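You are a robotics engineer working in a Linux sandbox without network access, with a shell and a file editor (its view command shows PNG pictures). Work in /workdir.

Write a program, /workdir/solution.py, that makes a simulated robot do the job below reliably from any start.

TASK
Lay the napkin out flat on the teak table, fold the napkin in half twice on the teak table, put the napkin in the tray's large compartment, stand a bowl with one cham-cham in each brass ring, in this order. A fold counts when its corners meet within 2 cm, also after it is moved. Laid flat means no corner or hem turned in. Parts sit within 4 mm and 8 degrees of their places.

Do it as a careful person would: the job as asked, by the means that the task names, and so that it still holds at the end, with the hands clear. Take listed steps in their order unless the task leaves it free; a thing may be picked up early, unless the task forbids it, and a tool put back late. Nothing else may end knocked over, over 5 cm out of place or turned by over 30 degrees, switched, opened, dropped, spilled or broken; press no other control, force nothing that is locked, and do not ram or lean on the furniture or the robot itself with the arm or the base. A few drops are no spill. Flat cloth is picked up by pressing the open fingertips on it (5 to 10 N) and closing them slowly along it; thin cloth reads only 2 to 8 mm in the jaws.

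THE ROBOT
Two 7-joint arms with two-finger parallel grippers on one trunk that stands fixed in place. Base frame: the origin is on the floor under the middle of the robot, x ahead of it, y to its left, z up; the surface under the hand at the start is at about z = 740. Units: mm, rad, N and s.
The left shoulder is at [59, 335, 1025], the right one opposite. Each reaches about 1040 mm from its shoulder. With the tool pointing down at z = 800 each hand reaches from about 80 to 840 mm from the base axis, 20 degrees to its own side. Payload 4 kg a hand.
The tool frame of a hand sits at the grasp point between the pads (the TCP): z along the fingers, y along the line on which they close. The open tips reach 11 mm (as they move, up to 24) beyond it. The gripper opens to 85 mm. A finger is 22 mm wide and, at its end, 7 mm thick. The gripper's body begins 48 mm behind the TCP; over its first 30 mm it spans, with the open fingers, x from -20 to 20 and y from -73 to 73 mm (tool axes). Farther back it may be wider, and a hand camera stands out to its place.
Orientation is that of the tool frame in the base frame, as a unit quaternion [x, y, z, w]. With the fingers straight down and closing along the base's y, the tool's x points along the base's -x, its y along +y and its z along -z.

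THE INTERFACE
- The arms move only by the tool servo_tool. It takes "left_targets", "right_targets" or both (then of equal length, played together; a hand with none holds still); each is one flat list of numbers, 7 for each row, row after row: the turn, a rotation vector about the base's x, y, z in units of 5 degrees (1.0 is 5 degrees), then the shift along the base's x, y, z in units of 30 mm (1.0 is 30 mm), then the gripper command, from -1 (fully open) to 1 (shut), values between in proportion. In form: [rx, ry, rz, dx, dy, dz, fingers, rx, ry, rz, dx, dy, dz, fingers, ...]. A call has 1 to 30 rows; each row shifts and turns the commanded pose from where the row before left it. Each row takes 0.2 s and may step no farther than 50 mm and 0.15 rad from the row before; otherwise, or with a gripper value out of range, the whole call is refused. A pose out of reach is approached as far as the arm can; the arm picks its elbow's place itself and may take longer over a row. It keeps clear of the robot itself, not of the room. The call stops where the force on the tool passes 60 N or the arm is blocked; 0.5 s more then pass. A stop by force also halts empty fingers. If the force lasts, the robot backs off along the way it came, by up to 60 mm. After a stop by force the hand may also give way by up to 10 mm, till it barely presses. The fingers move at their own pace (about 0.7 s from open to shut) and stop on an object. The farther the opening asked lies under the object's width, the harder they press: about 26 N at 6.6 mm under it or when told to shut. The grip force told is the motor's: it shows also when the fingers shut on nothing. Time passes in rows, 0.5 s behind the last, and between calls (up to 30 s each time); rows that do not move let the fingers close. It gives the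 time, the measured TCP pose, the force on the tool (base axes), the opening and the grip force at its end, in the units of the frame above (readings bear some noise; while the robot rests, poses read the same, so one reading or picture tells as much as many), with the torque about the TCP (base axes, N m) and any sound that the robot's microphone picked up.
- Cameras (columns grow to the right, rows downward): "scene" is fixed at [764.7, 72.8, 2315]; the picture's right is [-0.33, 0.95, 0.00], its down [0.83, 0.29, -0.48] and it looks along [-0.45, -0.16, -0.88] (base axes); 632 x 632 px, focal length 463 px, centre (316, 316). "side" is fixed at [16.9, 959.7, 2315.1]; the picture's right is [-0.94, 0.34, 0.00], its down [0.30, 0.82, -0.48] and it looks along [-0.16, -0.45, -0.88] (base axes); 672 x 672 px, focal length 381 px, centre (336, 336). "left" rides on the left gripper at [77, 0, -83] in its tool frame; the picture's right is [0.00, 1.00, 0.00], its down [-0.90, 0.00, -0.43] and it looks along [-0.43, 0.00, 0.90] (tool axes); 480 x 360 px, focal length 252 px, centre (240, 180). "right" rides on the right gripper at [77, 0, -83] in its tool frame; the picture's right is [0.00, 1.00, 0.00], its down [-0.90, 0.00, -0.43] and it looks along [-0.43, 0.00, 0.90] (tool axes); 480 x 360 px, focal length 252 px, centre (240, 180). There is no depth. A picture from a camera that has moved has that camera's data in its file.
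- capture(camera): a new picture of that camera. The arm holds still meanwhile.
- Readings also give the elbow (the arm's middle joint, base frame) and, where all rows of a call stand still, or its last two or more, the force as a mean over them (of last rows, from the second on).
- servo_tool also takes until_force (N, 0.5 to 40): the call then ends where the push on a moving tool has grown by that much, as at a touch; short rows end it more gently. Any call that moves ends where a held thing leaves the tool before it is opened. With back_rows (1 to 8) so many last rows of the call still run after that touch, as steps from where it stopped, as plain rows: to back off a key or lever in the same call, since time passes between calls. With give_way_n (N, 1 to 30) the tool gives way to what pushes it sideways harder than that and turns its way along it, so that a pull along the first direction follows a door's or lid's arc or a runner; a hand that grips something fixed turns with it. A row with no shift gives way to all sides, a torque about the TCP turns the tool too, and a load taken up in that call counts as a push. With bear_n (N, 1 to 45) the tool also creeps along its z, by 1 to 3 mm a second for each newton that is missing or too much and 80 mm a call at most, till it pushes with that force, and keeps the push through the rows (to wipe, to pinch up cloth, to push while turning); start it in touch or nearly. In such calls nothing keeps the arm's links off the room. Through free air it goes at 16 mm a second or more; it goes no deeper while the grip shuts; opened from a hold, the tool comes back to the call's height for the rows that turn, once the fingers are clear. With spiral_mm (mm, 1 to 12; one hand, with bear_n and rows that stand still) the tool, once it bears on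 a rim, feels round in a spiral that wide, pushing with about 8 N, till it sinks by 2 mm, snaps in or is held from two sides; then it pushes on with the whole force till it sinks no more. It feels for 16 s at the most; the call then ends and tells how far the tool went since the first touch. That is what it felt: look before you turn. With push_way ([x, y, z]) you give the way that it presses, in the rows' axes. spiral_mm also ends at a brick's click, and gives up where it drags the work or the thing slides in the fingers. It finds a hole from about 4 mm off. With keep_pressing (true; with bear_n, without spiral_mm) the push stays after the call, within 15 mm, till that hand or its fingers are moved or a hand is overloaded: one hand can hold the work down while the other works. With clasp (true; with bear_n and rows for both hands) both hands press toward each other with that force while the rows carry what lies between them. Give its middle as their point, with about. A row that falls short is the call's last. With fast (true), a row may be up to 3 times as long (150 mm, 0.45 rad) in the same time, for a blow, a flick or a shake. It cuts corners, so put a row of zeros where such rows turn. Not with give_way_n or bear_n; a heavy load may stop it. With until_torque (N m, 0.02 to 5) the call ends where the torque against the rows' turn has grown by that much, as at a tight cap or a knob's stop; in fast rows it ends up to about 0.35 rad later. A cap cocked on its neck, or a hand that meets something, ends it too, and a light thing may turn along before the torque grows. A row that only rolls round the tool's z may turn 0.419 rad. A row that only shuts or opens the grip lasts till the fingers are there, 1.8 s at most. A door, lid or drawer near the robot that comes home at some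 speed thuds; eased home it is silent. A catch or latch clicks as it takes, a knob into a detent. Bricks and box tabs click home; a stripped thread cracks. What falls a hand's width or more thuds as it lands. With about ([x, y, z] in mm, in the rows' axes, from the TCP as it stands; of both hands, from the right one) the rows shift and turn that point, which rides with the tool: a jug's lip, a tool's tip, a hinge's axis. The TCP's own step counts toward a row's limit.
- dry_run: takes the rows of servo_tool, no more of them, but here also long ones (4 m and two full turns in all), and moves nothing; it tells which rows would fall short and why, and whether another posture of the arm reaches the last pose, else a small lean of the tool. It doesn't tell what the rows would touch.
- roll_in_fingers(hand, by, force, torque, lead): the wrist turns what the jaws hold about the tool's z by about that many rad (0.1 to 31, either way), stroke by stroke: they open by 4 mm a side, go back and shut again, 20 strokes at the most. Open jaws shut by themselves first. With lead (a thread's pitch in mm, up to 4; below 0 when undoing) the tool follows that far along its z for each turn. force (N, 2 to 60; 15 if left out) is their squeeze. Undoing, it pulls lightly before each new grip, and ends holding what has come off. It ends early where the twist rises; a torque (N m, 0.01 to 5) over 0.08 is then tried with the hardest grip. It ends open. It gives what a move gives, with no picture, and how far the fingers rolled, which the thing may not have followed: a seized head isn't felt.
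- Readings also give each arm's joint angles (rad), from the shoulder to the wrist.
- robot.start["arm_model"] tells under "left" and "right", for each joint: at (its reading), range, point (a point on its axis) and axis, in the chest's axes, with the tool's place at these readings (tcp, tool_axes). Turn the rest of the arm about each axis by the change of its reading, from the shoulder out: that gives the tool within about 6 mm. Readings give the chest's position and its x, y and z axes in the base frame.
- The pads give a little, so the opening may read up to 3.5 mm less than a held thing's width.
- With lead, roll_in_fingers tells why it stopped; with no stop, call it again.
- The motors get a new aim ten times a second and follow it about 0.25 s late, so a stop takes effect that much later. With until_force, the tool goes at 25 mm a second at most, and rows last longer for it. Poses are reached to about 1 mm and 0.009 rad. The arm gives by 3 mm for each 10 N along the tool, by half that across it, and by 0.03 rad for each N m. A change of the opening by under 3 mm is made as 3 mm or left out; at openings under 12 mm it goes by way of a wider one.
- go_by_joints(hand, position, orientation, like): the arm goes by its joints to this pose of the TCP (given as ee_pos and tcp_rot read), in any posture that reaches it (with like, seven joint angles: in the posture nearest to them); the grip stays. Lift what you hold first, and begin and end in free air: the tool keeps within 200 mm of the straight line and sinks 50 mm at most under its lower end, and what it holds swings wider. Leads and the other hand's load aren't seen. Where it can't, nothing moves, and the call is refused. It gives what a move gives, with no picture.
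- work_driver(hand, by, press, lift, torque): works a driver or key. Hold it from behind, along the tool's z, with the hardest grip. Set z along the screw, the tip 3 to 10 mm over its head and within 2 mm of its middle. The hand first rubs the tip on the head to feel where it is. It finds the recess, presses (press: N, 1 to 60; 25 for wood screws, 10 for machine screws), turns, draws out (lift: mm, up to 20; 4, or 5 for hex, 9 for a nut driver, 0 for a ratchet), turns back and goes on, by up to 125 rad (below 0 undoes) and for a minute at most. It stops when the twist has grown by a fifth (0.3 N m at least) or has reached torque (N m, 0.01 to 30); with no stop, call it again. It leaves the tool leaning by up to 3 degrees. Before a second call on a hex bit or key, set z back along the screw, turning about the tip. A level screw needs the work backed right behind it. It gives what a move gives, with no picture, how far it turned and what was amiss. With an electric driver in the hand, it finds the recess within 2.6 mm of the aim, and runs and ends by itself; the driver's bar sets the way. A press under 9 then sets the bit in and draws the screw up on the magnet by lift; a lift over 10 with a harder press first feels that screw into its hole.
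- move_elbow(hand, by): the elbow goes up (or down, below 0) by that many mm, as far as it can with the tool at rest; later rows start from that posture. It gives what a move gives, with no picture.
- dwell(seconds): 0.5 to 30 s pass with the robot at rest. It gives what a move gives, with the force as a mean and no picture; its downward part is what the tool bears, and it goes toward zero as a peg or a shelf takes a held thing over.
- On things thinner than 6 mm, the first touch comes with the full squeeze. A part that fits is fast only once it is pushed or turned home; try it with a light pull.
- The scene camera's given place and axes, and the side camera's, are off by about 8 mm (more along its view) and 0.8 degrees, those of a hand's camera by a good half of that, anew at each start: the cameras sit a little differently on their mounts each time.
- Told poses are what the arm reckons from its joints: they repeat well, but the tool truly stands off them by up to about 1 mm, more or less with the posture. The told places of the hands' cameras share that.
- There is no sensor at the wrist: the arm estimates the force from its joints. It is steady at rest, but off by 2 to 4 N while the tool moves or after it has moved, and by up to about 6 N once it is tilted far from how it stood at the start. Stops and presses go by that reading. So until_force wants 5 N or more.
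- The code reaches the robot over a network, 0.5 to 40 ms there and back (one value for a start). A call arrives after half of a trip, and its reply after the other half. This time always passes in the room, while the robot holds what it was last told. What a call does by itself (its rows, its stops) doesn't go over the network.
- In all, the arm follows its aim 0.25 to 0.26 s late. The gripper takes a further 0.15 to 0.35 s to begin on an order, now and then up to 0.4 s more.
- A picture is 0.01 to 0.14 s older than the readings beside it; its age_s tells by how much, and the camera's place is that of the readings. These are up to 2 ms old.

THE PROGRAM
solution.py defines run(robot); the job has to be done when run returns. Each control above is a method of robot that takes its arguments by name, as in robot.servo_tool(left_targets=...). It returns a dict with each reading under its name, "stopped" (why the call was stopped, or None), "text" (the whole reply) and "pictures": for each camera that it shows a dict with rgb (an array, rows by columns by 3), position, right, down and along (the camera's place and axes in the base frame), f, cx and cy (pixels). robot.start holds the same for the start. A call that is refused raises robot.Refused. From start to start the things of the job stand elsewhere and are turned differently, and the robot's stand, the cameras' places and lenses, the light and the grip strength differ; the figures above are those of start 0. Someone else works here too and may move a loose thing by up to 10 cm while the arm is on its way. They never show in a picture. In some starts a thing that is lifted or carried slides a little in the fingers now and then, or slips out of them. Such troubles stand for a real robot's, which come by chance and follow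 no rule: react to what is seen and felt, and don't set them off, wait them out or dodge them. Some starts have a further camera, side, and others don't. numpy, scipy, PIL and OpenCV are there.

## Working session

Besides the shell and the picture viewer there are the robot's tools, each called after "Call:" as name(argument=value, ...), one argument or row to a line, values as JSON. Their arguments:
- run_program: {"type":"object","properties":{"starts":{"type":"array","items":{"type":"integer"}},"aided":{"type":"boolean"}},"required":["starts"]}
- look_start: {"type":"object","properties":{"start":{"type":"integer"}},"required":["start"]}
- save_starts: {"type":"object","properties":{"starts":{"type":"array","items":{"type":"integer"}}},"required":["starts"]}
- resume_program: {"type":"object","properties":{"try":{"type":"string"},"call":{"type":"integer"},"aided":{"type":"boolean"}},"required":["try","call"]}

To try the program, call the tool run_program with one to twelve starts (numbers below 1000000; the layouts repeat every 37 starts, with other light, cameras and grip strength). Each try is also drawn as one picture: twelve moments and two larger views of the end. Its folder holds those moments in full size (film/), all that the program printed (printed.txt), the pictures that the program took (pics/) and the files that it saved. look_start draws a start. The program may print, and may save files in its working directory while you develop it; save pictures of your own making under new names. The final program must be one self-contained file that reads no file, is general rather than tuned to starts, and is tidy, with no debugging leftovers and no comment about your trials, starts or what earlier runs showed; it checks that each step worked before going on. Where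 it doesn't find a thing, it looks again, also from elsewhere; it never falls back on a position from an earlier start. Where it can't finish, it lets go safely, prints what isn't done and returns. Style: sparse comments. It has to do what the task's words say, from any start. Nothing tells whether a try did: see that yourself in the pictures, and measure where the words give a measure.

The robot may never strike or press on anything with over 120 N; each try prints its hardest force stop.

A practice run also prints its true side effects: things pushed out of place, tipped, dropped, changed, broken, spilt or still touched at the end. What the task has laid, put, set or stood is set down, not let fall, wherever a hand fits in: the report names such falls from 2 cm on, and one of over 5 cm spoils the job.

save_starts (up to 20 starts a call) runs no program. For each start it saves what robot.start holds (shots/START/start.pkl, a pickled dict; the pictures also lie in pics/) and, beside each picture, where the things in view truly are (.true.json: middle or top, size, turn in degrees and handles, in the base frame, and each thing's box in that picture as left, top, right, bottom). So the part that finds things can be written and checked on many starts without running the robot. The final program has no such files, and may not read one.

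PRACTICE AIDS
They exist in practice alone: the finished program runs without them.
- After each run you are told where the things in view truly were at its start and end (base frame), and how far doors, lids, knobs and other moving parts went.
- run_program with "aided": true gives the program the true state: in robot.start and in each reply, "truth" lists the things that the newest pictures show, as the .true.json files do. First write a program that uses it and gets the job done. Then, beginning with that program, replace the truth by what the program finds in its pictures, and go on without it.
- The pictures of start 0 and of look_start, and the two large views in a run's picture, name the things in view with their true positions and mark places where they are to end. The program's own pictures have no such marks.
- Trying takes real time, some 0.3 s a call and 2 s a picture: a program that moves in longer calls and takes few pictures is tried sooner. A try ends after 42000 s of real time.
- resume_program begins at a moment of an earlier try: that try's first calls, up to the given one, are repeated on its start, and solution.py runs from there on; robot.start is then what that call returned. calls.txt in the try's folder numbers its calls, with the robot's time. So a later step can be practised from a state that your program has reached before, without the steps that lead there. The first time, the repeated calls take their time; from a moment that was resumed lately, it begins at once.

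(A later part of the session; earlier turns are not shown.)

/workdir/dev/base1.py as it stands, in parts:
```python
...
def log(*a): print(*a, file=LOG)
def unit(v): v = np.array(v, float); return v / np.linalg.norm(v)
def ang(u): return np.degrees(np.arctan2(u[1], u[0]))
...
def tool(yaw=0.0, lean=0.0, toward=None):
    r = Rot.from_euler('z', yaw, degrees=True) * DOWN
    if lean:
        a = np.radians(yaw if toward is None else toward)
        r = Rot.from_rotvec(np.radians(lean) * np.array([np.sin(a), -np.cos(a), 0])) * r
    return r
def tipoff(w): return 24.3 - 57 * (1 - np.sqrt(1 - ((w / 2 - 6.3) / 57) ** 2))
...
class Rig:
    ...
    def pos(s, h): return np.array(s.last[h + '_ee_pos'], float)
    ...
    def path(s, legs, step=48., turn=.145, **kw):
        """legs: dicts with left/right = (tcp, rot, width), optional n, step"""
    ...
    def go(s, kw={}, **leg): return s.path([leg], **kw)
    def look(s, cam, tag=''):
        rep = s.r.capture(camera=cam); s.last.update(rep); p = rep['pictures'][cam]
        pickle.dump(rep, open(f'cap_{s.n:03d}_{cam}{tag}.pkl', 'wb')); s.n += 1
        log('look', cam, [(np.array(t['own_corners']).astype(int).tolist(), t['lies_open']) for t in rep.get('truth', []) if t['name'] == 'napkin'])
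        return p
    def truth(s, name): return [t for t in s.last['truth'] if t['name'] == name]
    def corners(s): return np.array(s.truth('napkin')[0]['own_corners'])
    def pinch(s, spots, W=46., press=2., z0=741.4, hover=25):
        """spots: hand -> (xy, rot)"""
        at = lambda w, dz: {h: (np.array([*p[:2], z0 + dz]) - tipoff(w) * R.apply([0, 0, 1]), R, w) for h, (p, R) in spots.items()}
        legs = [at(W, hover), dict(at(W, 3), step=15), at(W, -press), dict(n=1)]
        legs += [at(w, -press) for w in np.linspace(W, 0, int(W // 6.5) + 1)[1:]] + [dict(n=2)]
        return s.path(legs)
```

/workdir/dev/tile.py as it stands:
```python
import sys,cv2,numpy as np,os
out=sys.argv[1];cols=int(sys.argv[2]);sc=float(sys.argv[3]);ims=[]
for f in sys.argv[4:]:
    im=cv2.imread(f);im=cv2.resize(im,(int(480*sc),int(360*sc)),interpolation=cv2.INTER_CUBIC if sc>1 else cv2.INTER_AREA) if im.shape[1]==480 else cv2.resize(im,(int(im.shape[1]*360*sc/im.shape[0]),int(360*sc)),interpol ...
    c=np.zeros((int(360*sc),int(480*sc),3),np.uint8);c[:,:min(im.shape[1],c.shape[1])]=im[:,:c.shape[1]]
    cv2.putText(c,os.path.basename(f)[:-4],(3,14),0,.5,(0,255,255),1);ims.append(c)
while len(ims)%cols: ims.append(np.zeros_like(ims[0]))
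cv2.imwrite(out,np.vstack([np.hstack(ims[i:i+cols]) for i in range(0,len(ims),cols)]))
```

```bash
cd /workdir; for s in 0 148; do cut -c1-260 runs/009_start$s/log.txt | (head -6; tail -2); tail -2 runs/009_start$s/log.txt | cut -c1-400; echo; done; python3 - <<'E'
import pickle,glob
for f in sorted(glob.glob('runs/007_start0/cap*.pkl'))[-1:]+sorted(glob.glob('runs/008_start0/cap*.pkl'))[:2]:
    d=pickle.load(open(f,'rb'));print(f,[d.get(k) for k in('left_ee_pos','left_tcp_rot','left_joint angles','left_elbow','right_joint angles','right_elbow')])
E
python3 dev/tile.py dev/t.png 3 1 runs/008_start0/pics/*_{left,right}.png
```

```text
go 10 8s 2.5 None {'left': ([489.8, 226.9, 900.5], [1.0, 0.3, 1.5], 46.4, 0.1), 'right': ([424.4, -114.7, 799.6], [0.7, 0.1, 1.2], 46.4, 0.1)}
go 14 45s 7.8 None {'right': ([424.5, -114.5, 765.8], [0.5, -0.4, 4.2], 2.0, 25.9)}
go 7 25s 9.8 None {'left': ([489.5, 46.7, 829.9], [-0.3, -0.7, 2.2], 46.4, 0.1), 'right': ([424.4, -144.6, 775.1], [0.0, 0.5, -0.8], 2.0, 25.1)}
look left [([[581, -124, 741], [570, -23, 741], [509, 55, 751], [412, -159, 741]], 0.31)]
go 14 55s 14.5 None {'left': ([482.2, 30.2, 765.9], [0.0, -0.6, 4.4], 0.0, 17.6)}
go 15 38s 18.0 None {'left': ([560.3, 52.6, 1080.7], [-0.7, -0.6, 1.2], 0.0, 17.8), 'right': ([560.3, -182.9, 1080.1], [-0.1, -0.3, -1.2], 2.0, 26.2)}
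go 22 18s 24.8 None {'left': ([652.6, 81.2, 1073.1], [-1.1, 0.7, 1.2], 0.0, 18.0), 'right': ([672.4, -210.7, 1072.0], [-0.6, 0.7, -0.4], 2.0, 25.8)}
   ! ['left hand out of reach, approached as far as the arm can: row 4 (row 4: joint 4, 6 at its end (1 is at the shoulder); short by 20.0 mm and 0.0 rad)']

go 10 5s 2.6 None {'left': ([489.5, 226.9, 899.6], [-0.7, 0.9, 2.1], 45.9, 0.1), 'right': ([424.8, -113.2, 800.0], [-0.3, -0.2, -0.9], 46.2, 0.1)}
go 14 49s 8.1 None {'right': ([424.1, -113.8, 765.9], [-0.8, -1.2, 5.0], 1.9, 42.0)}
go 7 22s 10.0 None {'left': ([489.7, 46.9, 830.0], [-1.9, 1.4, 1.6], 45.9, 0.1), 'right': ([423.7, -144.3, 775.7], [0.4, -0.2, -0.7], 1.9, 41.4)}
look left [([[582, -124, 741], [570, -22, 741], [507, 57, 751], [411, -160, 741]], 0.31)]
go 14 61s 15.2 None {'left': ([480.0, 32.6, 765.9], [-3.3, -0.4, 4.3], 1.9, 41.3)}
go 15 44s 18.8 None {'left': ([559.5, 52.3, 1079.7], [-2.4, -0.4, 1.0], 1.9, 41.5), 'right': ([559.7, -183.1, 1080.5], [-0.1, -1.2, -0.7], 1.9, 41.3)}
go 22 26s 22.5 None {'left': ([644.2, 61.0, 1073.6], [-1.6, -3.7, 0.3], 1.9, 41.8), 'right': ([672.2, -189.9, 1071.8], [-1.1, 2.1, 0.2], 1.9, 42.1)}
   ! ['left hand out of reach, approached as far as the arm can: row 4 (row 4: joint 4, 6 at its end (1 is at the shoulder); short by 28.0 mm and 0.0 rad)']

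runs/007_start0/cap_006_scene.pkl [None, None, None, None, None, None]
runs/008_start0/cap_000_scene.pkl [None, None, None, None, None, None]
runs/008_start0/cap_001_scene.pkl [None, None, None, None, None, None]
```

View /workdir/dev/t.png

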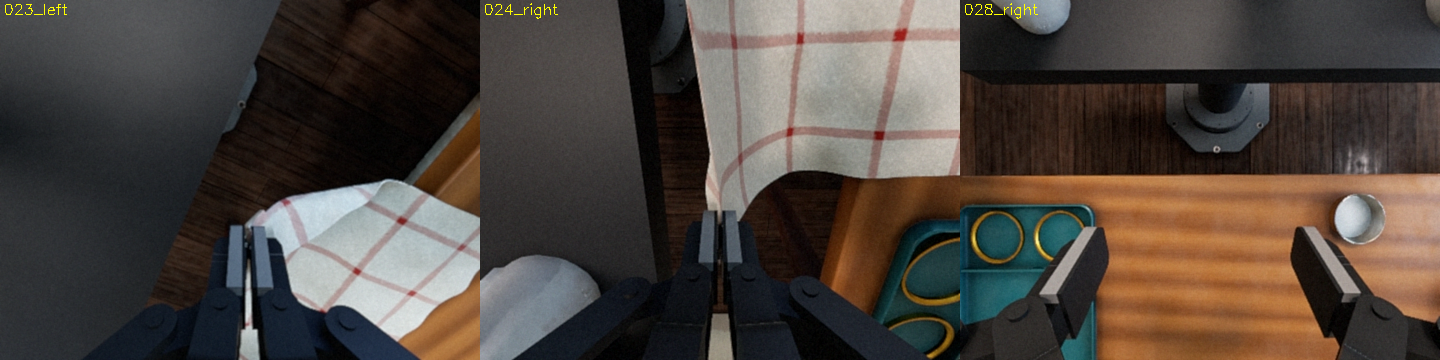

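```bash
cd /workdir
cat >> dev/base1.py <<'E'
SH = {'left': np.array([59., 335, 1025]), 'right': np.array([59., -335, 1025])}
def easy(h, tip, yaw, w=0., least=0):
    tip = np.array(tip, float); az = ang(tip - SH[h])
    for lean in range(least, 62, 2):
        R = tool(yaw, lean, az); z = R.apply([0, 0, 1])
        v = tip - (309.5 + tipoff(w)) * z - SH[h]; d = np.linalg.norm(v)
        if d < 712:
            fore = np.degrees(np.arcsin(v[2] / d) - np.arccos(np.clip((d * d + 314.4 ** 2 - 420.8 ** 2) / (2 * d * 314.4), -1, 1)))
            if 90 - lean + fore < 105: break
    return tip - tipoff(w) * z, R
def run(robot):
    try: main(robot)
    except Exception:
        import traceback; log(traceback.format_exc()); print('EXC')
E
cat > dev/e7.py <<'E'
def over(g, x=560):
    g.path([dict(left=([450, 300, 1000], tool(60), 85), right=(*easy('right', [x, -65, 960], 0, 85, 24), 85))])
    g.look('right')
def fold1(g, mode, W=46):
    c = g.corners()[:, :2]
    o = np.argsort(c[:, 0]); near, far = c[o[:2]], c[o[2:]]
    near = near[np.argsort(near[:, 1])]; far = far[np.argsort(far[:, 1])]
    a = unit(far.mean(0) - near.mean(0)); b = unit(near[1] - near[0])
    if mode == 'x': ia, ib, yl, yr = W / 2 + 10, 16, 90, -90
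    if mode == 'y': ia, ib, yl, yr = 16, W / 2 + 10, 0, 0
    if mode == 'd': ia, ib, yl, yr = .707 * (W / 2 + 16), .707 * (W / 2 + 16), 45, -45
    Y = {'left': ang(a) + yl, 'right': ang(a) + yr}
    S = {'right': (near[0] + ia * a + ib * b, tool(Y['right'])), 'left': (near[1] + ia * a - ib * b, tool(Y['left']))}
    g.path([{h: ([*p, 830], R, W) for h, (p, R) in S.items()}])
    g.pinch(S, W, 3)
    g.look('left'); g.look('right')
    back = {'x': 42, 'y': 22, 'd': 35}[mode]
    E = {'right': far[0] - back * a + ib * b, 'left': far[1] - back * a - ib * b}
    legs = [dict({h: easy(h, [*(S[h][0] + t * (E[h] - S[h][0])), 741 + z], Y[h]) for h in H}, step=25) for t, z in [(.06, 35), (.25, 80), (.5, 105), (.75, 75), (.93, 35), (1, 15)]]
    g.path(legs)
    g.look('left'); g.look('right')
    g.path([dict({h: (None, None, 40) for h in H}, n=3), dict(n=2), dict({h: (g.p[h] + [-20, 0, 80],) for h in H}, step=25)])
    g.look('left'); g.look('right')
def main(robot):
    g = Rig(robot)
    hw = np.linalg.norm(g.pos('left') - g.pos('right')) / 2 - 1; log(hw)
    def two(x, z, w=0, **k): return dict(left=(*easy('left', [x, -65 + hw, 741 + z], 90), w), right=(*easy('right', [x, -65 - hw, 741 + z], -90), w), **k)
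    g.path([two(360, 290, step=35), dict(n=2), two(375, 255, n=2), two(470, 170, step=30), two(590, 55, step=30), two(650, 12, step=25)])
    g.look('left'); g.look('right')
    g.path([two(650, 12, 46, n=3), dict(n=2), two(650, 90, 46, step=30)])
    g.look('left'); g.look('right')
    over(g)
    if g.truth('napkin')[0]['lies_open'] > .9:
        fold1(g, 'x')
        over(g, 620)
E
cat dev/base1.py dev/e7.py > solution.py
```

```text
(no output)
```

Call:
resume_program(
  try="runs/009_start148",
  call=8,
  aided=true,
)

```text
start 148: the program ran to its end; ended at 33 s after 8 calls; force stops 0; side effects: none; picture: runs/010_start148/film.png
truly, at the start (base frame, mm): napkin middle [503.0, -54.0, 763.0], its own corners [[580.0, -128.0, 741.0], [569.0, -22.0, 741.0], [517.0, 51.0, 741.0], [397.0, -135.0, 741.0]], 28% lying open; teak table top [633.0, -42.0, 740.0], turned 90.0 degrees; tray's large compartment top [584.0, -350.0, 744.0], turned 90.0 degrees; steel katori bowl middle [538.0, 360.0, 754.0], turned -87.0 degrees; coconut cham-cham middle [681.0, 274.0, 755.0], turned 168.0 degrees; steel katori bowl middle [400.0, 164.0, 754.0], turned -166.0 degrees; coconut cham-cham middle [670.0, 220.0, 755.0], turned 168.0 degrees; teal tray middle [533.0, -350.0, 749.0], turned -90.0 degrees; sweets plate middle [675.0, 247.0, 748.0], turned 78.0 degrees
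truly, at the end (base frame, mm): napkin middle [545.0, -45.0, 743.0], its own corners [[397.0, -202.0, 741.0], [406.0, 102.0, 750.0], [629.0, 92.0, 747.0], [637.0, -197.0, 741.0]], 80% lying open; teak table top [633.0, -42.0, 740.0], turned 90.0 degrees; tray's large compartment top [584.0, -350.0, 744.0], turned 90.0 degrees; steel katori bowl middle [538.0, 360.0, 754.0], turned -87.0 degrees; coconut cham-cham middle [681.0, 274.0, 755.0], turned 168.0 degrees; steel katori bowl middle [400.0, 164.0, 754.0], turned -166.0 degrees; coconut cham-cham middle [670.0, 220.0, 755.0], turned 168.0 degrees; sweets plate middle [675.0, 247.0, 748.0], turned 78.0 degrees; teal tray middle [533.0, -350.0, 749.0], turned -90.0 degrees; large brass crown middle [555.0, 555.0, 747.0], turned -90.0 degrees; chrome bezel middle [665.0, 522.0, 743.0], turned -90.0 degrees
```

```bash
cd /workdir; d=$(ls -d runs/* | tail -1); cut -c1-250 $d/log.txt; python3 dev/tile.py dev/t.png 4 .85 $(ls $d/pics/*_{left,right}.png | sort | tail -12)
```

```text
124.70036793900009
go 24 54s 25.7 None {'left': ([650.3, 60.0, 777.6], [-0.5, -2.7, 3.9], 1.9, 41.8), 'right': ([650.5, -189.9, 776.8], [-1.5, 1.1, 0.3], 1.9, 41.9)}
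look left [([[392, -203, 741], [407, 102, 749], [647, 81, 747], [638, -206, 741]], 0.77)]
look right [([[392, -203, 741], [407, 102, 749], [647, 81, 748], [637, -206, 741]], 0.77)]
go 8 17s 28.7 None {'left': ([650.3, 60.9, 855.4], [-1.1, -0.8, 1.6], 45.9, 0.0), 'right': ([650.3, -190.6, 854.7], [-0.2, -1.8, -0.1], 45.9, 0.1)}
look left [([[397, -202, 741], [406, 102, 750], [629, 92, 747], [637, -197, 741]], 0.8)]
look right [([[397, -202, 741], [406, 102, 750], [629, 92, 747], [637, -197, 741]], 0.8)]
go 12 7s 32.5 None {'left': ([450.6, 300.9, 1000.3], [0.2, -0.4, 0.6], 85.1, 0.1), 'right': ([557.5, -68.4, 969.8], [1.3, -0.9, 0.1], 84.7, 0.1)}
look right [([[397, -202, 741], [406, 102, 750], [629, 92, 747], [637, -197, 741]], 0.8)]
```

View /workdir/dev/t.png

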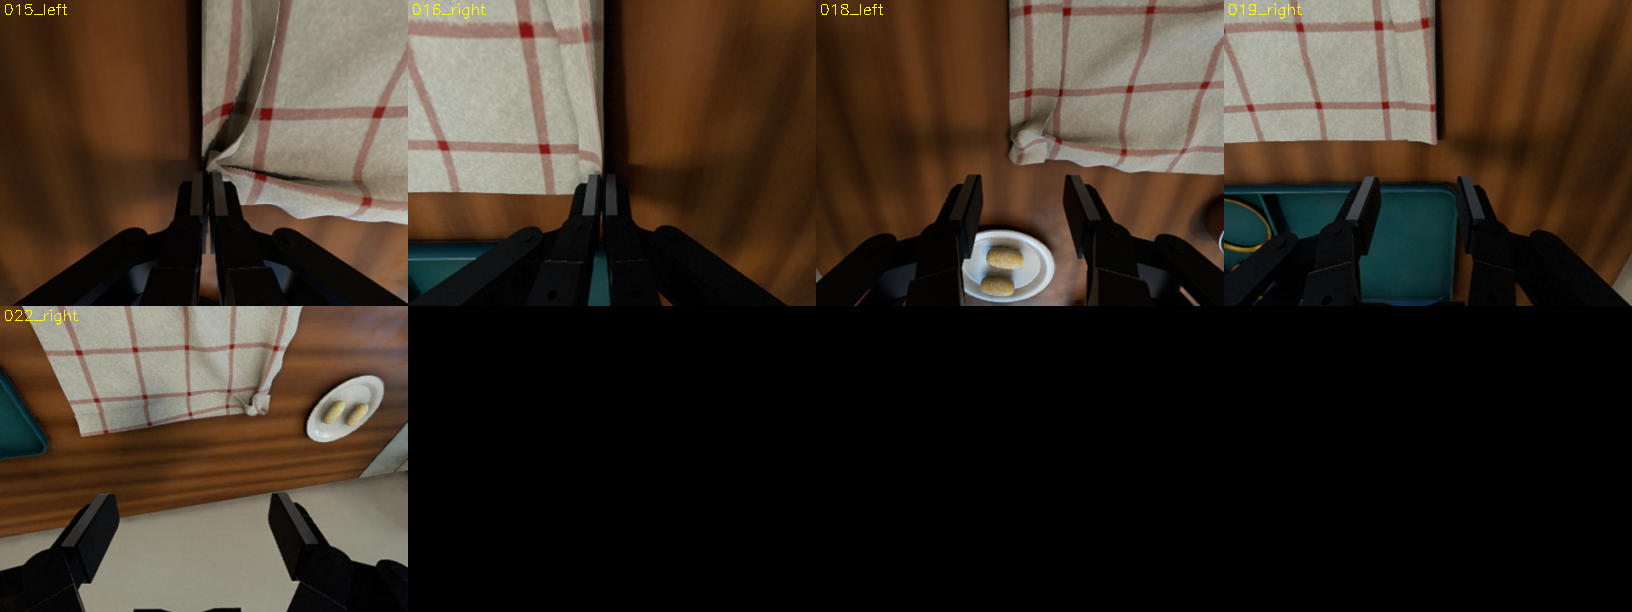

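```bash
cd /workdir; python3 - <<'E'
import cv2,numpy as np
d='runs/010_start148/pics/'
a=[cv2.resize(cv2.imread(d+f)[y:y+200,x:x+260],None,fx=2.6,fy=2.6,interpolation=cv2.INTER_CUBIC) for f,x,y in(('018_left.png',190,20),('019_right.png',50,10))]
cv2.imwrite('dev/t.png',np.hstack(a))
E
```

```text
(no output)
```

View /workdir/dev/t.png

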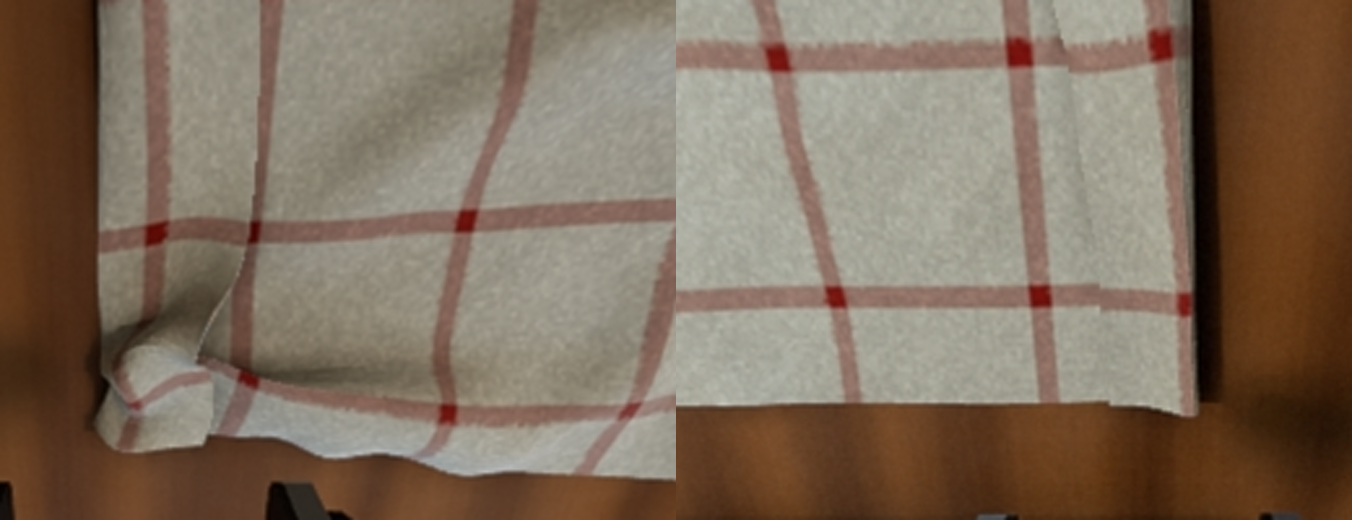

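```bash
cd /workdir
cat > dev/e8.py <<'E'
def over(g, x=520, y=-60):
    g.path([dict(left=([450, 300, 1000], tool(90), 85), right=([x, y - 25, 1000], tool(-90, -25), 85))])
    g.look('right')
def frame(g):
    c = g.corners()[:, :2]
    o = np.argsort(c[:, 0]); near, far = c[o[:2]], c[o[2:]]
    near = near[np.argsort(near[:, 1])]; far = far[np.argsort(far[:, 1])]
    b = unit(near[1] - near[0]); a = np.array([b[1], -b[0]])
    return near, far, a, b
def both(g): g.look('left'); g.look('right')
def stretch(g, two, hw):
    for k in range(8):
        rep = g.go(**two(hw))
        if rep['right_ft_force'][1] - rep['left_ft_force'][1] > 4: break
        hw += 3
    return hw - 1
def relay(g, W=46):
    near, far, a, b = frame(g)
    S = {'right': (near[0] + (W / 2 + 10) * a + 17 * b, tool(ang(a) - 90)), 'left': (near[1] + (W / 2 + 10) * a - 17 * b, tool(ang(a) + 90))}
    g.path([{h: ([*p, 830], R, W) for h, (p, R) in S.items()}])
    g.pinch(S, W, 3); both(g)
    hw = np.linalg.norm(S['left'][0] - S['right'][0]) / 2
    def two(x, z, w=0, **k): return dict(left=(*easy('left', [x, -65 + hw, 741.4 + z], 90, w), w), right=(*easy('right', [x, -65 - hw, 741.4 + z], -90, w), w), **k)
    g.path([two(470, 100, step=35), two(640, 290, step=40), two(700, 285, step=30), dict(n=2)]); both(g)
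    g.path([two(690, 255, n=2), two(590, 170, step=30), two(470, 55, step=30), two(425, 14, step=25), two(420, 0, step=8)]); both(g)
    g.path([two(420 - w / 2, -1, w) for w in (7, 14, 21, 28, 35, 42)] + [dict(n=2), two(399, 90, 42, step=30)]); both(g)
def fold1(g, W=46):
    near, far, a, b = frame(g)
    m = (near + far) / 2
    S = {'right': (m[0] + 17 * b, tool(ang(a) - 90)), 'left': (m[1] - 17 * b, tool(ang(a) + 90))}
    g.path([{h: ([*p, 830], R, W) for h, (p, R) in S.items()}])
    g.pinch(S, W, 3); both(g)
    hw = np.linalg.norm(S['left'][0] - S['right'][0]) / 2; x = m[:, 0].mean()
    def two(x, z, w=0, lean=0, **k):
        return dict({h: (np.array([x, -65 + s * hw, 741.4 + z]) - tipoff(w) * tool(90 * s, lean, 0).apply([0, 0, 1]), tool(90 * s, lean, 0), w) for h, s in zip(H, (1, -1))}, **k)
    g.path([two(x, 150, step=25), dict(n=2)]); both(g)
    g.path([two(x - 5, 125, n=2), two(x - 60, 75, 0, 15, step=25), two(x - 120, 25, 0, 35, step=25), two(x - 145, 12, 0, 45, step=15)]); both(g)
    g.path([two(x - 145, 14, 16, 45, n=2), dict(n=2), two(x - 185, 50, 16, 45, step=20), two(x - 185, 120, 16, 20, step=30)]); both(g)
def main(robot):
    g = Rig(robot)
    relay(g); over(g)
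    if g.truth('napkin')[0]['lies_open'] > .9:
        fold1(g); over(g, 470)
E
cat dev/base1.py dev/e8.py > solution.py; tail -1 runs/010_start148/calls.txt
```

```text
16 32.5 s capture
```

Call:
resume_program(
  try="runs/010_start148",
  call=16,
  aided=true,
)

```text
start 148: the program ran to its end; ended at 72 s after 23 calls; force stops 0; side effects: gu napkin is still touched; picture: runs/011_start148/film.png
truly, at the start (base frame, mm): napkin middle [503.0, -54.0, 763.0], its own corners [[580.0, -128.0, 741.0], [569.0, -22.0, 741.0], [517.0, 51.0, 741.0], [397.0, -135.0, 741.0]], 28% lying open; teak table top [633.0, -42.0, 740.0], turned 90.0 degrees; tray's large compartment top [584.0, -350.0, 744.0], turned 90.0 degrees; steel katori bowl middle [538.0, 360.0, 754.0], turned -87.0 degrees; coconut cham-cham middle [681.0, 274.0, 755.0], turned 168.0 degrees; steel katori bowl middle [400.0, 164.0, 754.0], turned -166.0 degrees; coconut cham-cham middle [670.0, 220.0, 755.0], turned 168.0 degrees; teal tray middle [533.0, -350.0, 749.0], turned -90.0 degrees; sweets plate middle [675.0, 247.0, 748.0], turned 78.0 degrees
truly, at the end (base frame, mm): napkin middle [462.0, -64.0, 751.0], its own corners [[515.0, -222.0, 741.0], [525.0, 90.0, 741.0], [534.0, 87.0, 751.0], [533.0, -218.0, 741.0]], 40% lying open; teak table top [633.0, -42.0, 740.0], turned 90.0 degrees; tray's large compartment top [584.0, -350.0, 744.0], turned 90.0 degrees; steel katori bowl middle [538.0, 360.0, 754.0], turned -87.0 degrees; coconut cham-cham middle [681.0, 274.0, 755.0], turned 168.0 degrees; steel katori bowl middle [400.0, 164.0, 754.0], turned -166.0 degrees; coconut cham-cham middle [670.0, 220.0, 755.0], turned 168.0 degrees; teal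 tray middle [533.0, -350.0, 749.0], turned -90.0 degrees; sweets plate middle [675.0, 247.0, 748.0], turned 78.0 degrees
EXC
```

```bash
cd /workdir; d=$(ls -d runs/* | tail -1); cut -c1-250 $d/log.txt | grep -v 'look left'; python3 dev/tile.py dev/t.png 5 .7 $(ls $d/pics/*_{left,right}.png | sort | tail -20)
```

```text
go 12 10s 36.2 None {'left': ([438.7, 83.9, 829.5], [-1.4, 0.5, 1.5], 45.9, 0.0), 'right': ([429.7, -186.1, 830.5], [1.3, 0.2, -0.9], 45.5, 0.2)}
go 14 56s 41.4 None {'left': ([438.2, 83.7, 765.2], [-3.8, -0.2, 8.8], 1.9, 38.6), 'right': ([430.5, -185.8, 765.8], [-0.4, -0.6, 6.9], 1.9, 41.0)}
look right [([[419, -204, 740], [423, 103, 741], [622, 100, 752], [621, -201, 741]], 0.73)]
go 15 51s 45.1 None {'left': ([695.3, 72.3, 1049.9], [-1.4, 1.0, 2.1], 1.9, 38.8), 'right': ([696.9, -200.5, 1050.3], [0.4, -0.9, -0.2], 1.9, 41.9)}
look right [([[697, -220, 1017], [689, 88, 1014], [705, 89, 764], [692, -211, 756]], 0.11)]
go 18 54s 49.4 None {'left': ([420.2, 70.1, 765.3], [-1.6, -0.5, 3.9], 1.9, 39.5), 'right': ([419.5, -200.6, 766.0], [0.6, -1.2, 4.0], 1.9, 41.0)}
look right [([[412, -224, 740], [404, 89, 741], [685, 90, 750], [686, -220, 741]], 0.89)]
go 12 28s 52.4 None {'left': ([399.1, 70.2, 853.4], [-1.1, -0.1, 0.8], 42.2, 0.1), 'right': ([398.3, -200.1, 854.0], [-0.2, -0.6, -0.6], 42.2, 0.0)}
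look right [([[379, -219, 741], [367, 90, 745], [676, 93, 749], [683, -216, 741]], 0.98)]
go 6 7s 55.0 None {'left': ([450.5, 298.9, 999.1], [-1.1, -0.2, 0.7], 85.1, 0.0), 'right': ([519.5, -85.3, 1000.3], [-0.7, -0.6, -1.0], 85.1, 0.1)}
look right [([[379, -219, 741], [367, 90, 745], [676, 93, 749], [683, -216, 741]], 0.98)]
go 7 8s 57.7 None {'left': ([522.4, 75.0, 830.1], [-2.9, -0.9, -0.3], 46.2, 0.0), 'right': ([530.5, -200.8, 830.2], [0.2, 0.6, 0.9], 45.9, 0.1)}
go 14 56s 63.2 None {'left': ([523.6, 74.8, 765.0], [-2.3, 1.0, 6.6], 1.9, 41.9), 'right': ([530.9, -199.9, 765.9], [-2.0, -2.2, 7.3], 1.9, 42.0)}
look right [([[396, -223, 741], [386, 92, 746], [657, 96, 749], [669, -216, 741]], 0.89)]
go 9 35s 66.4 None {'left': ([526.6, 72.2, 914.7], [-0.1, -0.6, 2.3], 1.9, 41.4), 'right': ([525.8, -202.1, 915.4], [-0.5, -1.2, 0.0], 1.9, 42.0)}
look right [([[530, -220, 755], [524, 92, 750], [546, 89, 754], [535, -219, 748]], 0.09)]
go 13 51s 71.7 None {'left': ([410.0, 71.7, 799.1], [-0.1, 1.5, 4.8], 1.9, 41.7), 'right': ([414.5, -202.4, 804.4], [-0.6, -1.9, 0.7], 1.9, 41.9)}
   ! ['right hand out of reach, approached as far as the arm can: row 9 (row 9: joint 4 at its end (1 is at the shoulder); short by 7.0 mm and 0.035 rad)']
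Traceback (most recent call last):
  File "solution.py", line 80, in run
    try: main(robot)
         ~~~~^^^^^^^
  File "solution.py", line 125, in main
    fold1(g); over(g, 470)
    ~~~~~^^^
  File "solution.py", line 119, in fold1
    g.path([two(x - 5, 125, n=2), two(x - 60, 75, 0, 15, step=25), two(x - 120, 25, 0, 35, step=25), two(x - 145, 12, 0, 45, step=15)]); both(g)
    ~~~~~~^^^^^^^^^^^^^^^^^^^^^^^^^^^^^^^^^^^^^^^^^^^^^^^^^^^^^^^^^^^^^^^^^^^^^^^^^^^^^^^^^^^^^^^^^^^^^^^^^^^^^^^^^^^^^^^^^^^^^^^^^^^^^
  File "solution.py", line 52, in path
    if not rep['stopped'] and np.linalg.norm(s.p[h] - s.pos(h)) > 12: raise RuntimeError('short')
                                                                      ^^^^^^^^^^^^^^^^^^^^^^^^^^^
RuntimeError: short
```

View /workdir/dev/t.png

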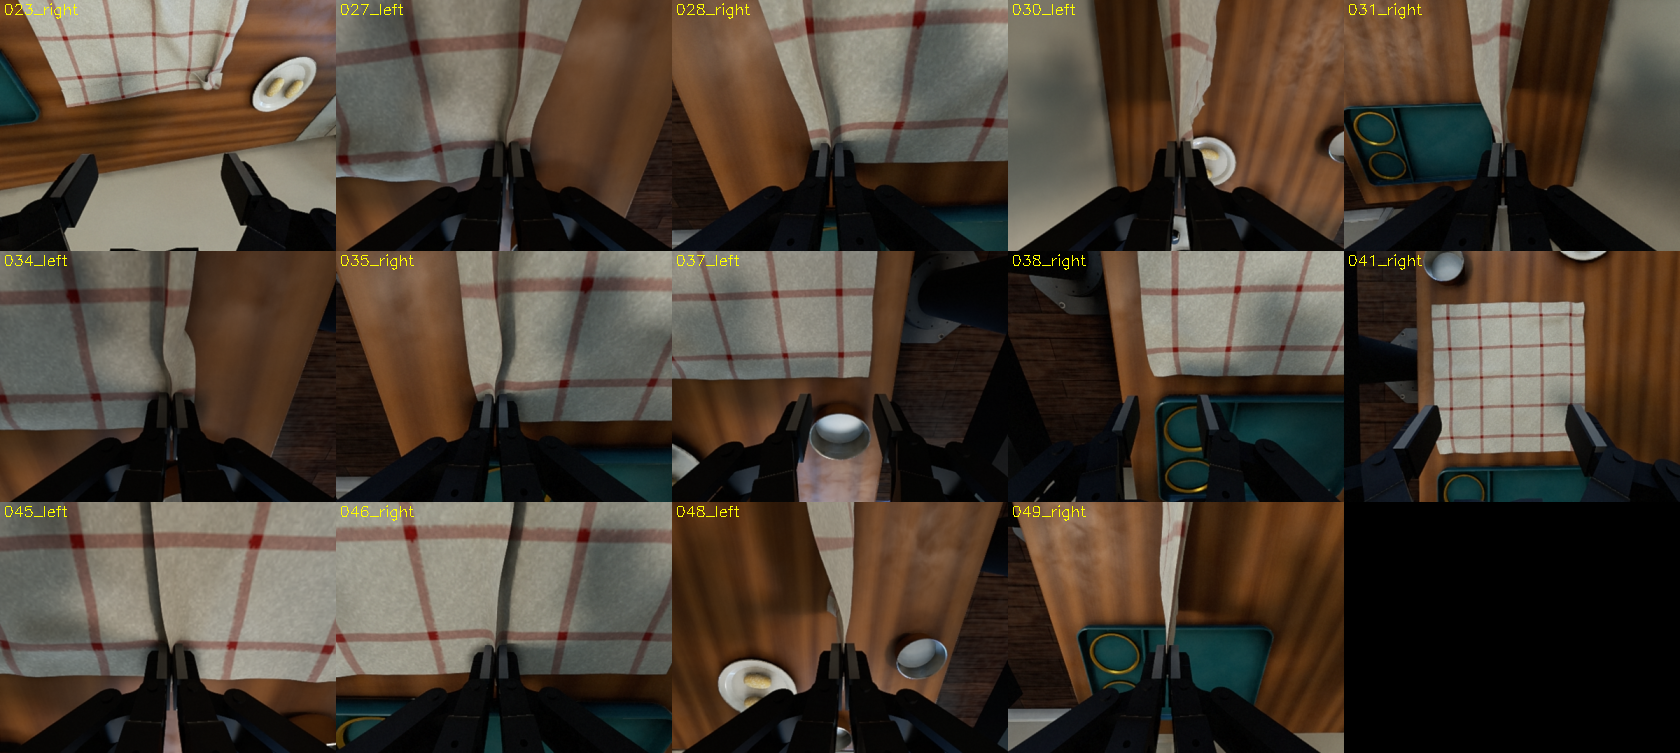

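```bash
cd /workdir
python3 - <<'E'
import cv2,numpy as np
d='runs/011_start148/pics/'
cv2.imwrite('dev/t.png',cv2.resize(cv2.imread(d+'041_right.png')[40:330,90:390],None,fx=3,fy=3,interpolation=cv2.INTER_CUBIC))
E
cat runs/011_start148/calls.txt | tail -8
```

```text
32 57.7 s servo_tool
33 63.2 s servo_tool
34 63.2 s capture
35 63.3 s capture
36 66.4 s servo_tool
37 66.4 s capture
38 66.5 s capture
39 71.7 s servo_tool
```

View /workdir/dev/t.png

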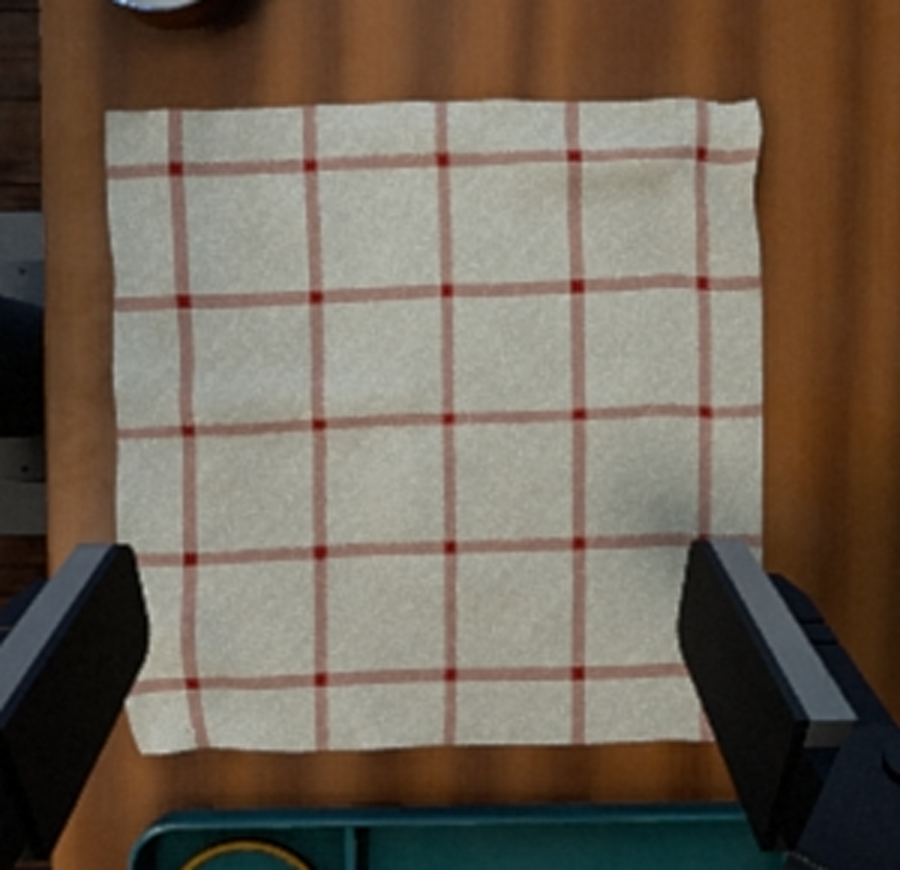

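```bash
cd /workdir; python3 - <<'E'
s=open('dev/e8.py').read()
s=s[:s.index('def relay')]+'''
def main(robot):
    g = Rig(robot)
    hw = 137; x = 526
    def two(x, z, w=0, **k): return dict(left=(*easy('left', [x, -65 + hw, 741.4 + z], 90, w), w), right=(*easy('right', [x, -65 - hw, 741.4 + z], -90, w), w), **k)
    g.path([two(x + 40, 150, step=20), two(x + 35, 125, n=2), two(x - 20, 75, step=25), two(x - 80, 25, step=25), two(x - 110, 13, step=15)]); both(g)
    x -= 110
    g.path([two(x - 12, 13, 24, n=2), dict(n=2), two(x - 45, 12, 24, step=12), two(x - 45, 90, 24, step=30)]); both(g)
    over(g, 470)
    c = g.corners()[:, :2]; o = np.argsort(c[:, 1]); r, l = c[o[:2]].mean(0), c[o[2:]].mean(0)
    b = unit(l - r); a = np.array([b[1], -b[0]]); m = (l + r) / 2 - 75 * a
    R = tool(ang(a)); W = 55
    g.go(right=([*m, 830], R, W))
    g.pinch({'right': (m, R)}, W, 3, z0=742.4); g.look('right')
    one = lambda d, z, w=0, **k: dict(right=([*(m + d * b), 742 + z + tipoff(w)], R, w), **k)
    g.path([one(0, 155, step=25), dict(n=2)]); g.look('right')
    g.go(left=(*easy('left', [m[0], 170, 860], 90), 85)); g.look('left')
    g.path([one(40, 155, step=20), one(35, 125, n=2), one(-20, 75, step=25), one(-80, 25, step=25), one(-110, 15, step=15)]); g.look('right')
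    g.path([one(-122, 15, 24, n=2), dict(n=2), one(-150, 15, 24, step=12), one(-150, 90, 24, step=30)])
    over(g, 470)
'''
open('dev/e9.py','w').write(s)
E
cat dev/base1.py dev/e9.py > solution.py
```

```text
(no output)
```

Call:
resume_program(
  try="runs/011_start148",
  call=38,
  aided=true,
)

```text
start 148: the program ran to its end; ended at 101 s after 20 calls; force stops 0; side effects: none; picture: runs/012_start148/film.png
truly, at the start (base frame, mm): napkin middle [503.0, -54.0, 763.0], its own corners [[580.0, -128.0, 741.0], [569.0, -22.0, 741.0], [517.0, 51.0, 741.0], [397.0, -135.0, 741.0]], 28% lying open; teak table top [633.0, -42.0, 740.0], turned 90.0 degrees; tray's large compartment top [584.0, -350.0, 744.0], turned 90.0 degrees; steel katori bowl middle [538.0, 360.0, 754.0], turned -87.0 degrees; coconut cham-cham middle [681.0, 274.0, 755.0], turned 168.0 degrees; steel katori bowl middle [400.0, 164.0, 754.0], turned -166.0 degrees; coconut cham-cham middle [670.0, 220.0, 755.0], turned 168.0 degrees; teal tray middle [533.0, -350.0, 749.0], turned -90.0 degrees; sweets plate middle [675.0, 247.0, 748.0], turned 78.0 degrees
truly, at the end (base frame, mm): napkin middle [473.0, -63.0, 746.0], its own corners [[540.0, -188.0, 741.0], [546.0, 56.0, 741.0], [552.0, 52.0, 749.0], [553.0, -186.0, 741.0]], 40% lying open; teak table top [633.0, -42.0, 740.0], turned 90.0 degrees; tray's large compartment top [584.0, -350.0, 744.0], turned 90.0 degrees; steel katori bowl middle [538.0, 360.0, 754.0], turned -87.0 degrees; coconut cham-cham middle [681.0, 274.0, 755.0], turned 168.0 degrees; steel katori bowl middle [400.0, 164.0, 754.0], turned -166.0 degrees; coconut cham-cham middle [670.0, 220.0, 755.0], turned 168.0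 degrees; sweets plate middle [675.0, 247.0, 748.0], turned 78.0 degrees; teal tray middle [533.0, -350.0, 749.0], turned -90.0 degrees; large brass crown middle [555.0, 555.0, 747.0], turned -90.0 degrees; chrome bezel middle [665.0, 522.0, 743.0], turned -90.0 degrees
```

```bash
cd /workdir; d=$(ls -d runs/* | tail -1); cut -c1-250 $d/log.txt | grep -v 'look left'; python3 dev/tile.py dev/t.png 4 .85 $(ls $d/pics/*_{left,right}.png | sort | tail -10)
```

```text
go 15 47s 70.0 None {'left': ([415.9, 72.4, 778.3], [0.1, 0.7, 1.4], 1.9, 41.8), 'right': ([416.4, -202.9, 778.7], [0.5, -1.7, -1.0], 1.9, 42.4)}
look right [([[545, -221, 741], [547, 94, 741], [553, 91, 749], [557, -219, 741]], 0.48)]
go 10 19s 72.6 None {'left': ([370.9, 72.3, 856.2], [-0.9, 0.3, -0.4], 24.1, 0.0), 'right': ([370.9, -202.6, 855.6], [0.0, -0.8, -0.2], 24.1, 0.1)}
look right [([[543, -221, 741], [545, 93, 741], [551, 91, 749], [555, -219, 741]], 0.5)]
go 6 6s 75.2 None {'left': ([450.5, 299.6, 999.0], [-1.5, 0.2, 1.7], 85.1, 0.1), 'right': ([471.0, -85.8, 1000.7], [0.3, -0.1, 0.2], 85.1, 0.0)}
look right [([[543, -221, 741], [545, 93, 741], [551, 91, 749], [555, -219, 741]], 0.5)]
go 12 6s 78.2 None {'right': ([474.3, -65.4, 830.4], [-0.5, -1.5, 0.3], 55.1, 0.2)}
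go 15 105s 87.8 None {'right': ([475.6, -64.1, 767.5], [0.8, -0.4, 6.8], 7.8, 10.3)}
look right [([[543, -203, 741], [547, 76, 741], [554, 74, 749], [555, -201, 741]], 0.43)]
go 9 20s 89.3 stopped in row 6 (right hand): the held thing left the tool; the commanded pose is now the measured one {'right': ([474.3, -65.6, 877.2], [-0.1, -1.5, 0.6], 0.0, 30.5)}
   ! ['stopped in row 6 (right hand): the held thing left the tool; the commanded pose is now the measured one']
look right [([[540, -188, 741], [546, 56, 741], [552, 52, 749], [553, -186, 741]], 0.4)]
go 4 10s 90.7 None {'left': ([474.2, 169.5, 883.0], [-0.8, 2.0, 0.3], 85.1, 0.0)}
go 16 10s 94.5 None {'right': ([473.6, -174.4, 780.5], [-0.4, -0.9, 0.5], 0.0, 31.4)}
look right [([[540, -188, 741], [546, 56, 741], [552, 52, 749], [553, -186, 741]], 0.4)]
go 10 8s 97.1 None {'right': ([473.6, -214.4, 856.4], [-0.1, -0.9, -1.0], 24.1, 0.0)}
go 12 7s 100.8 None {'left': ([450.7, 300.3, 1000.0], [-2.5, -1.3, 0.7], 85.1, 0.1), 'right': ([470.3, -84.8, 999.8], [0.4, -1.4, -0.3], 85.1, 0.0)}
look right [([[540, -188, 741], [546, 56, 741], [552, 52, 749], [553, -186, 741]], 0.4)]
```

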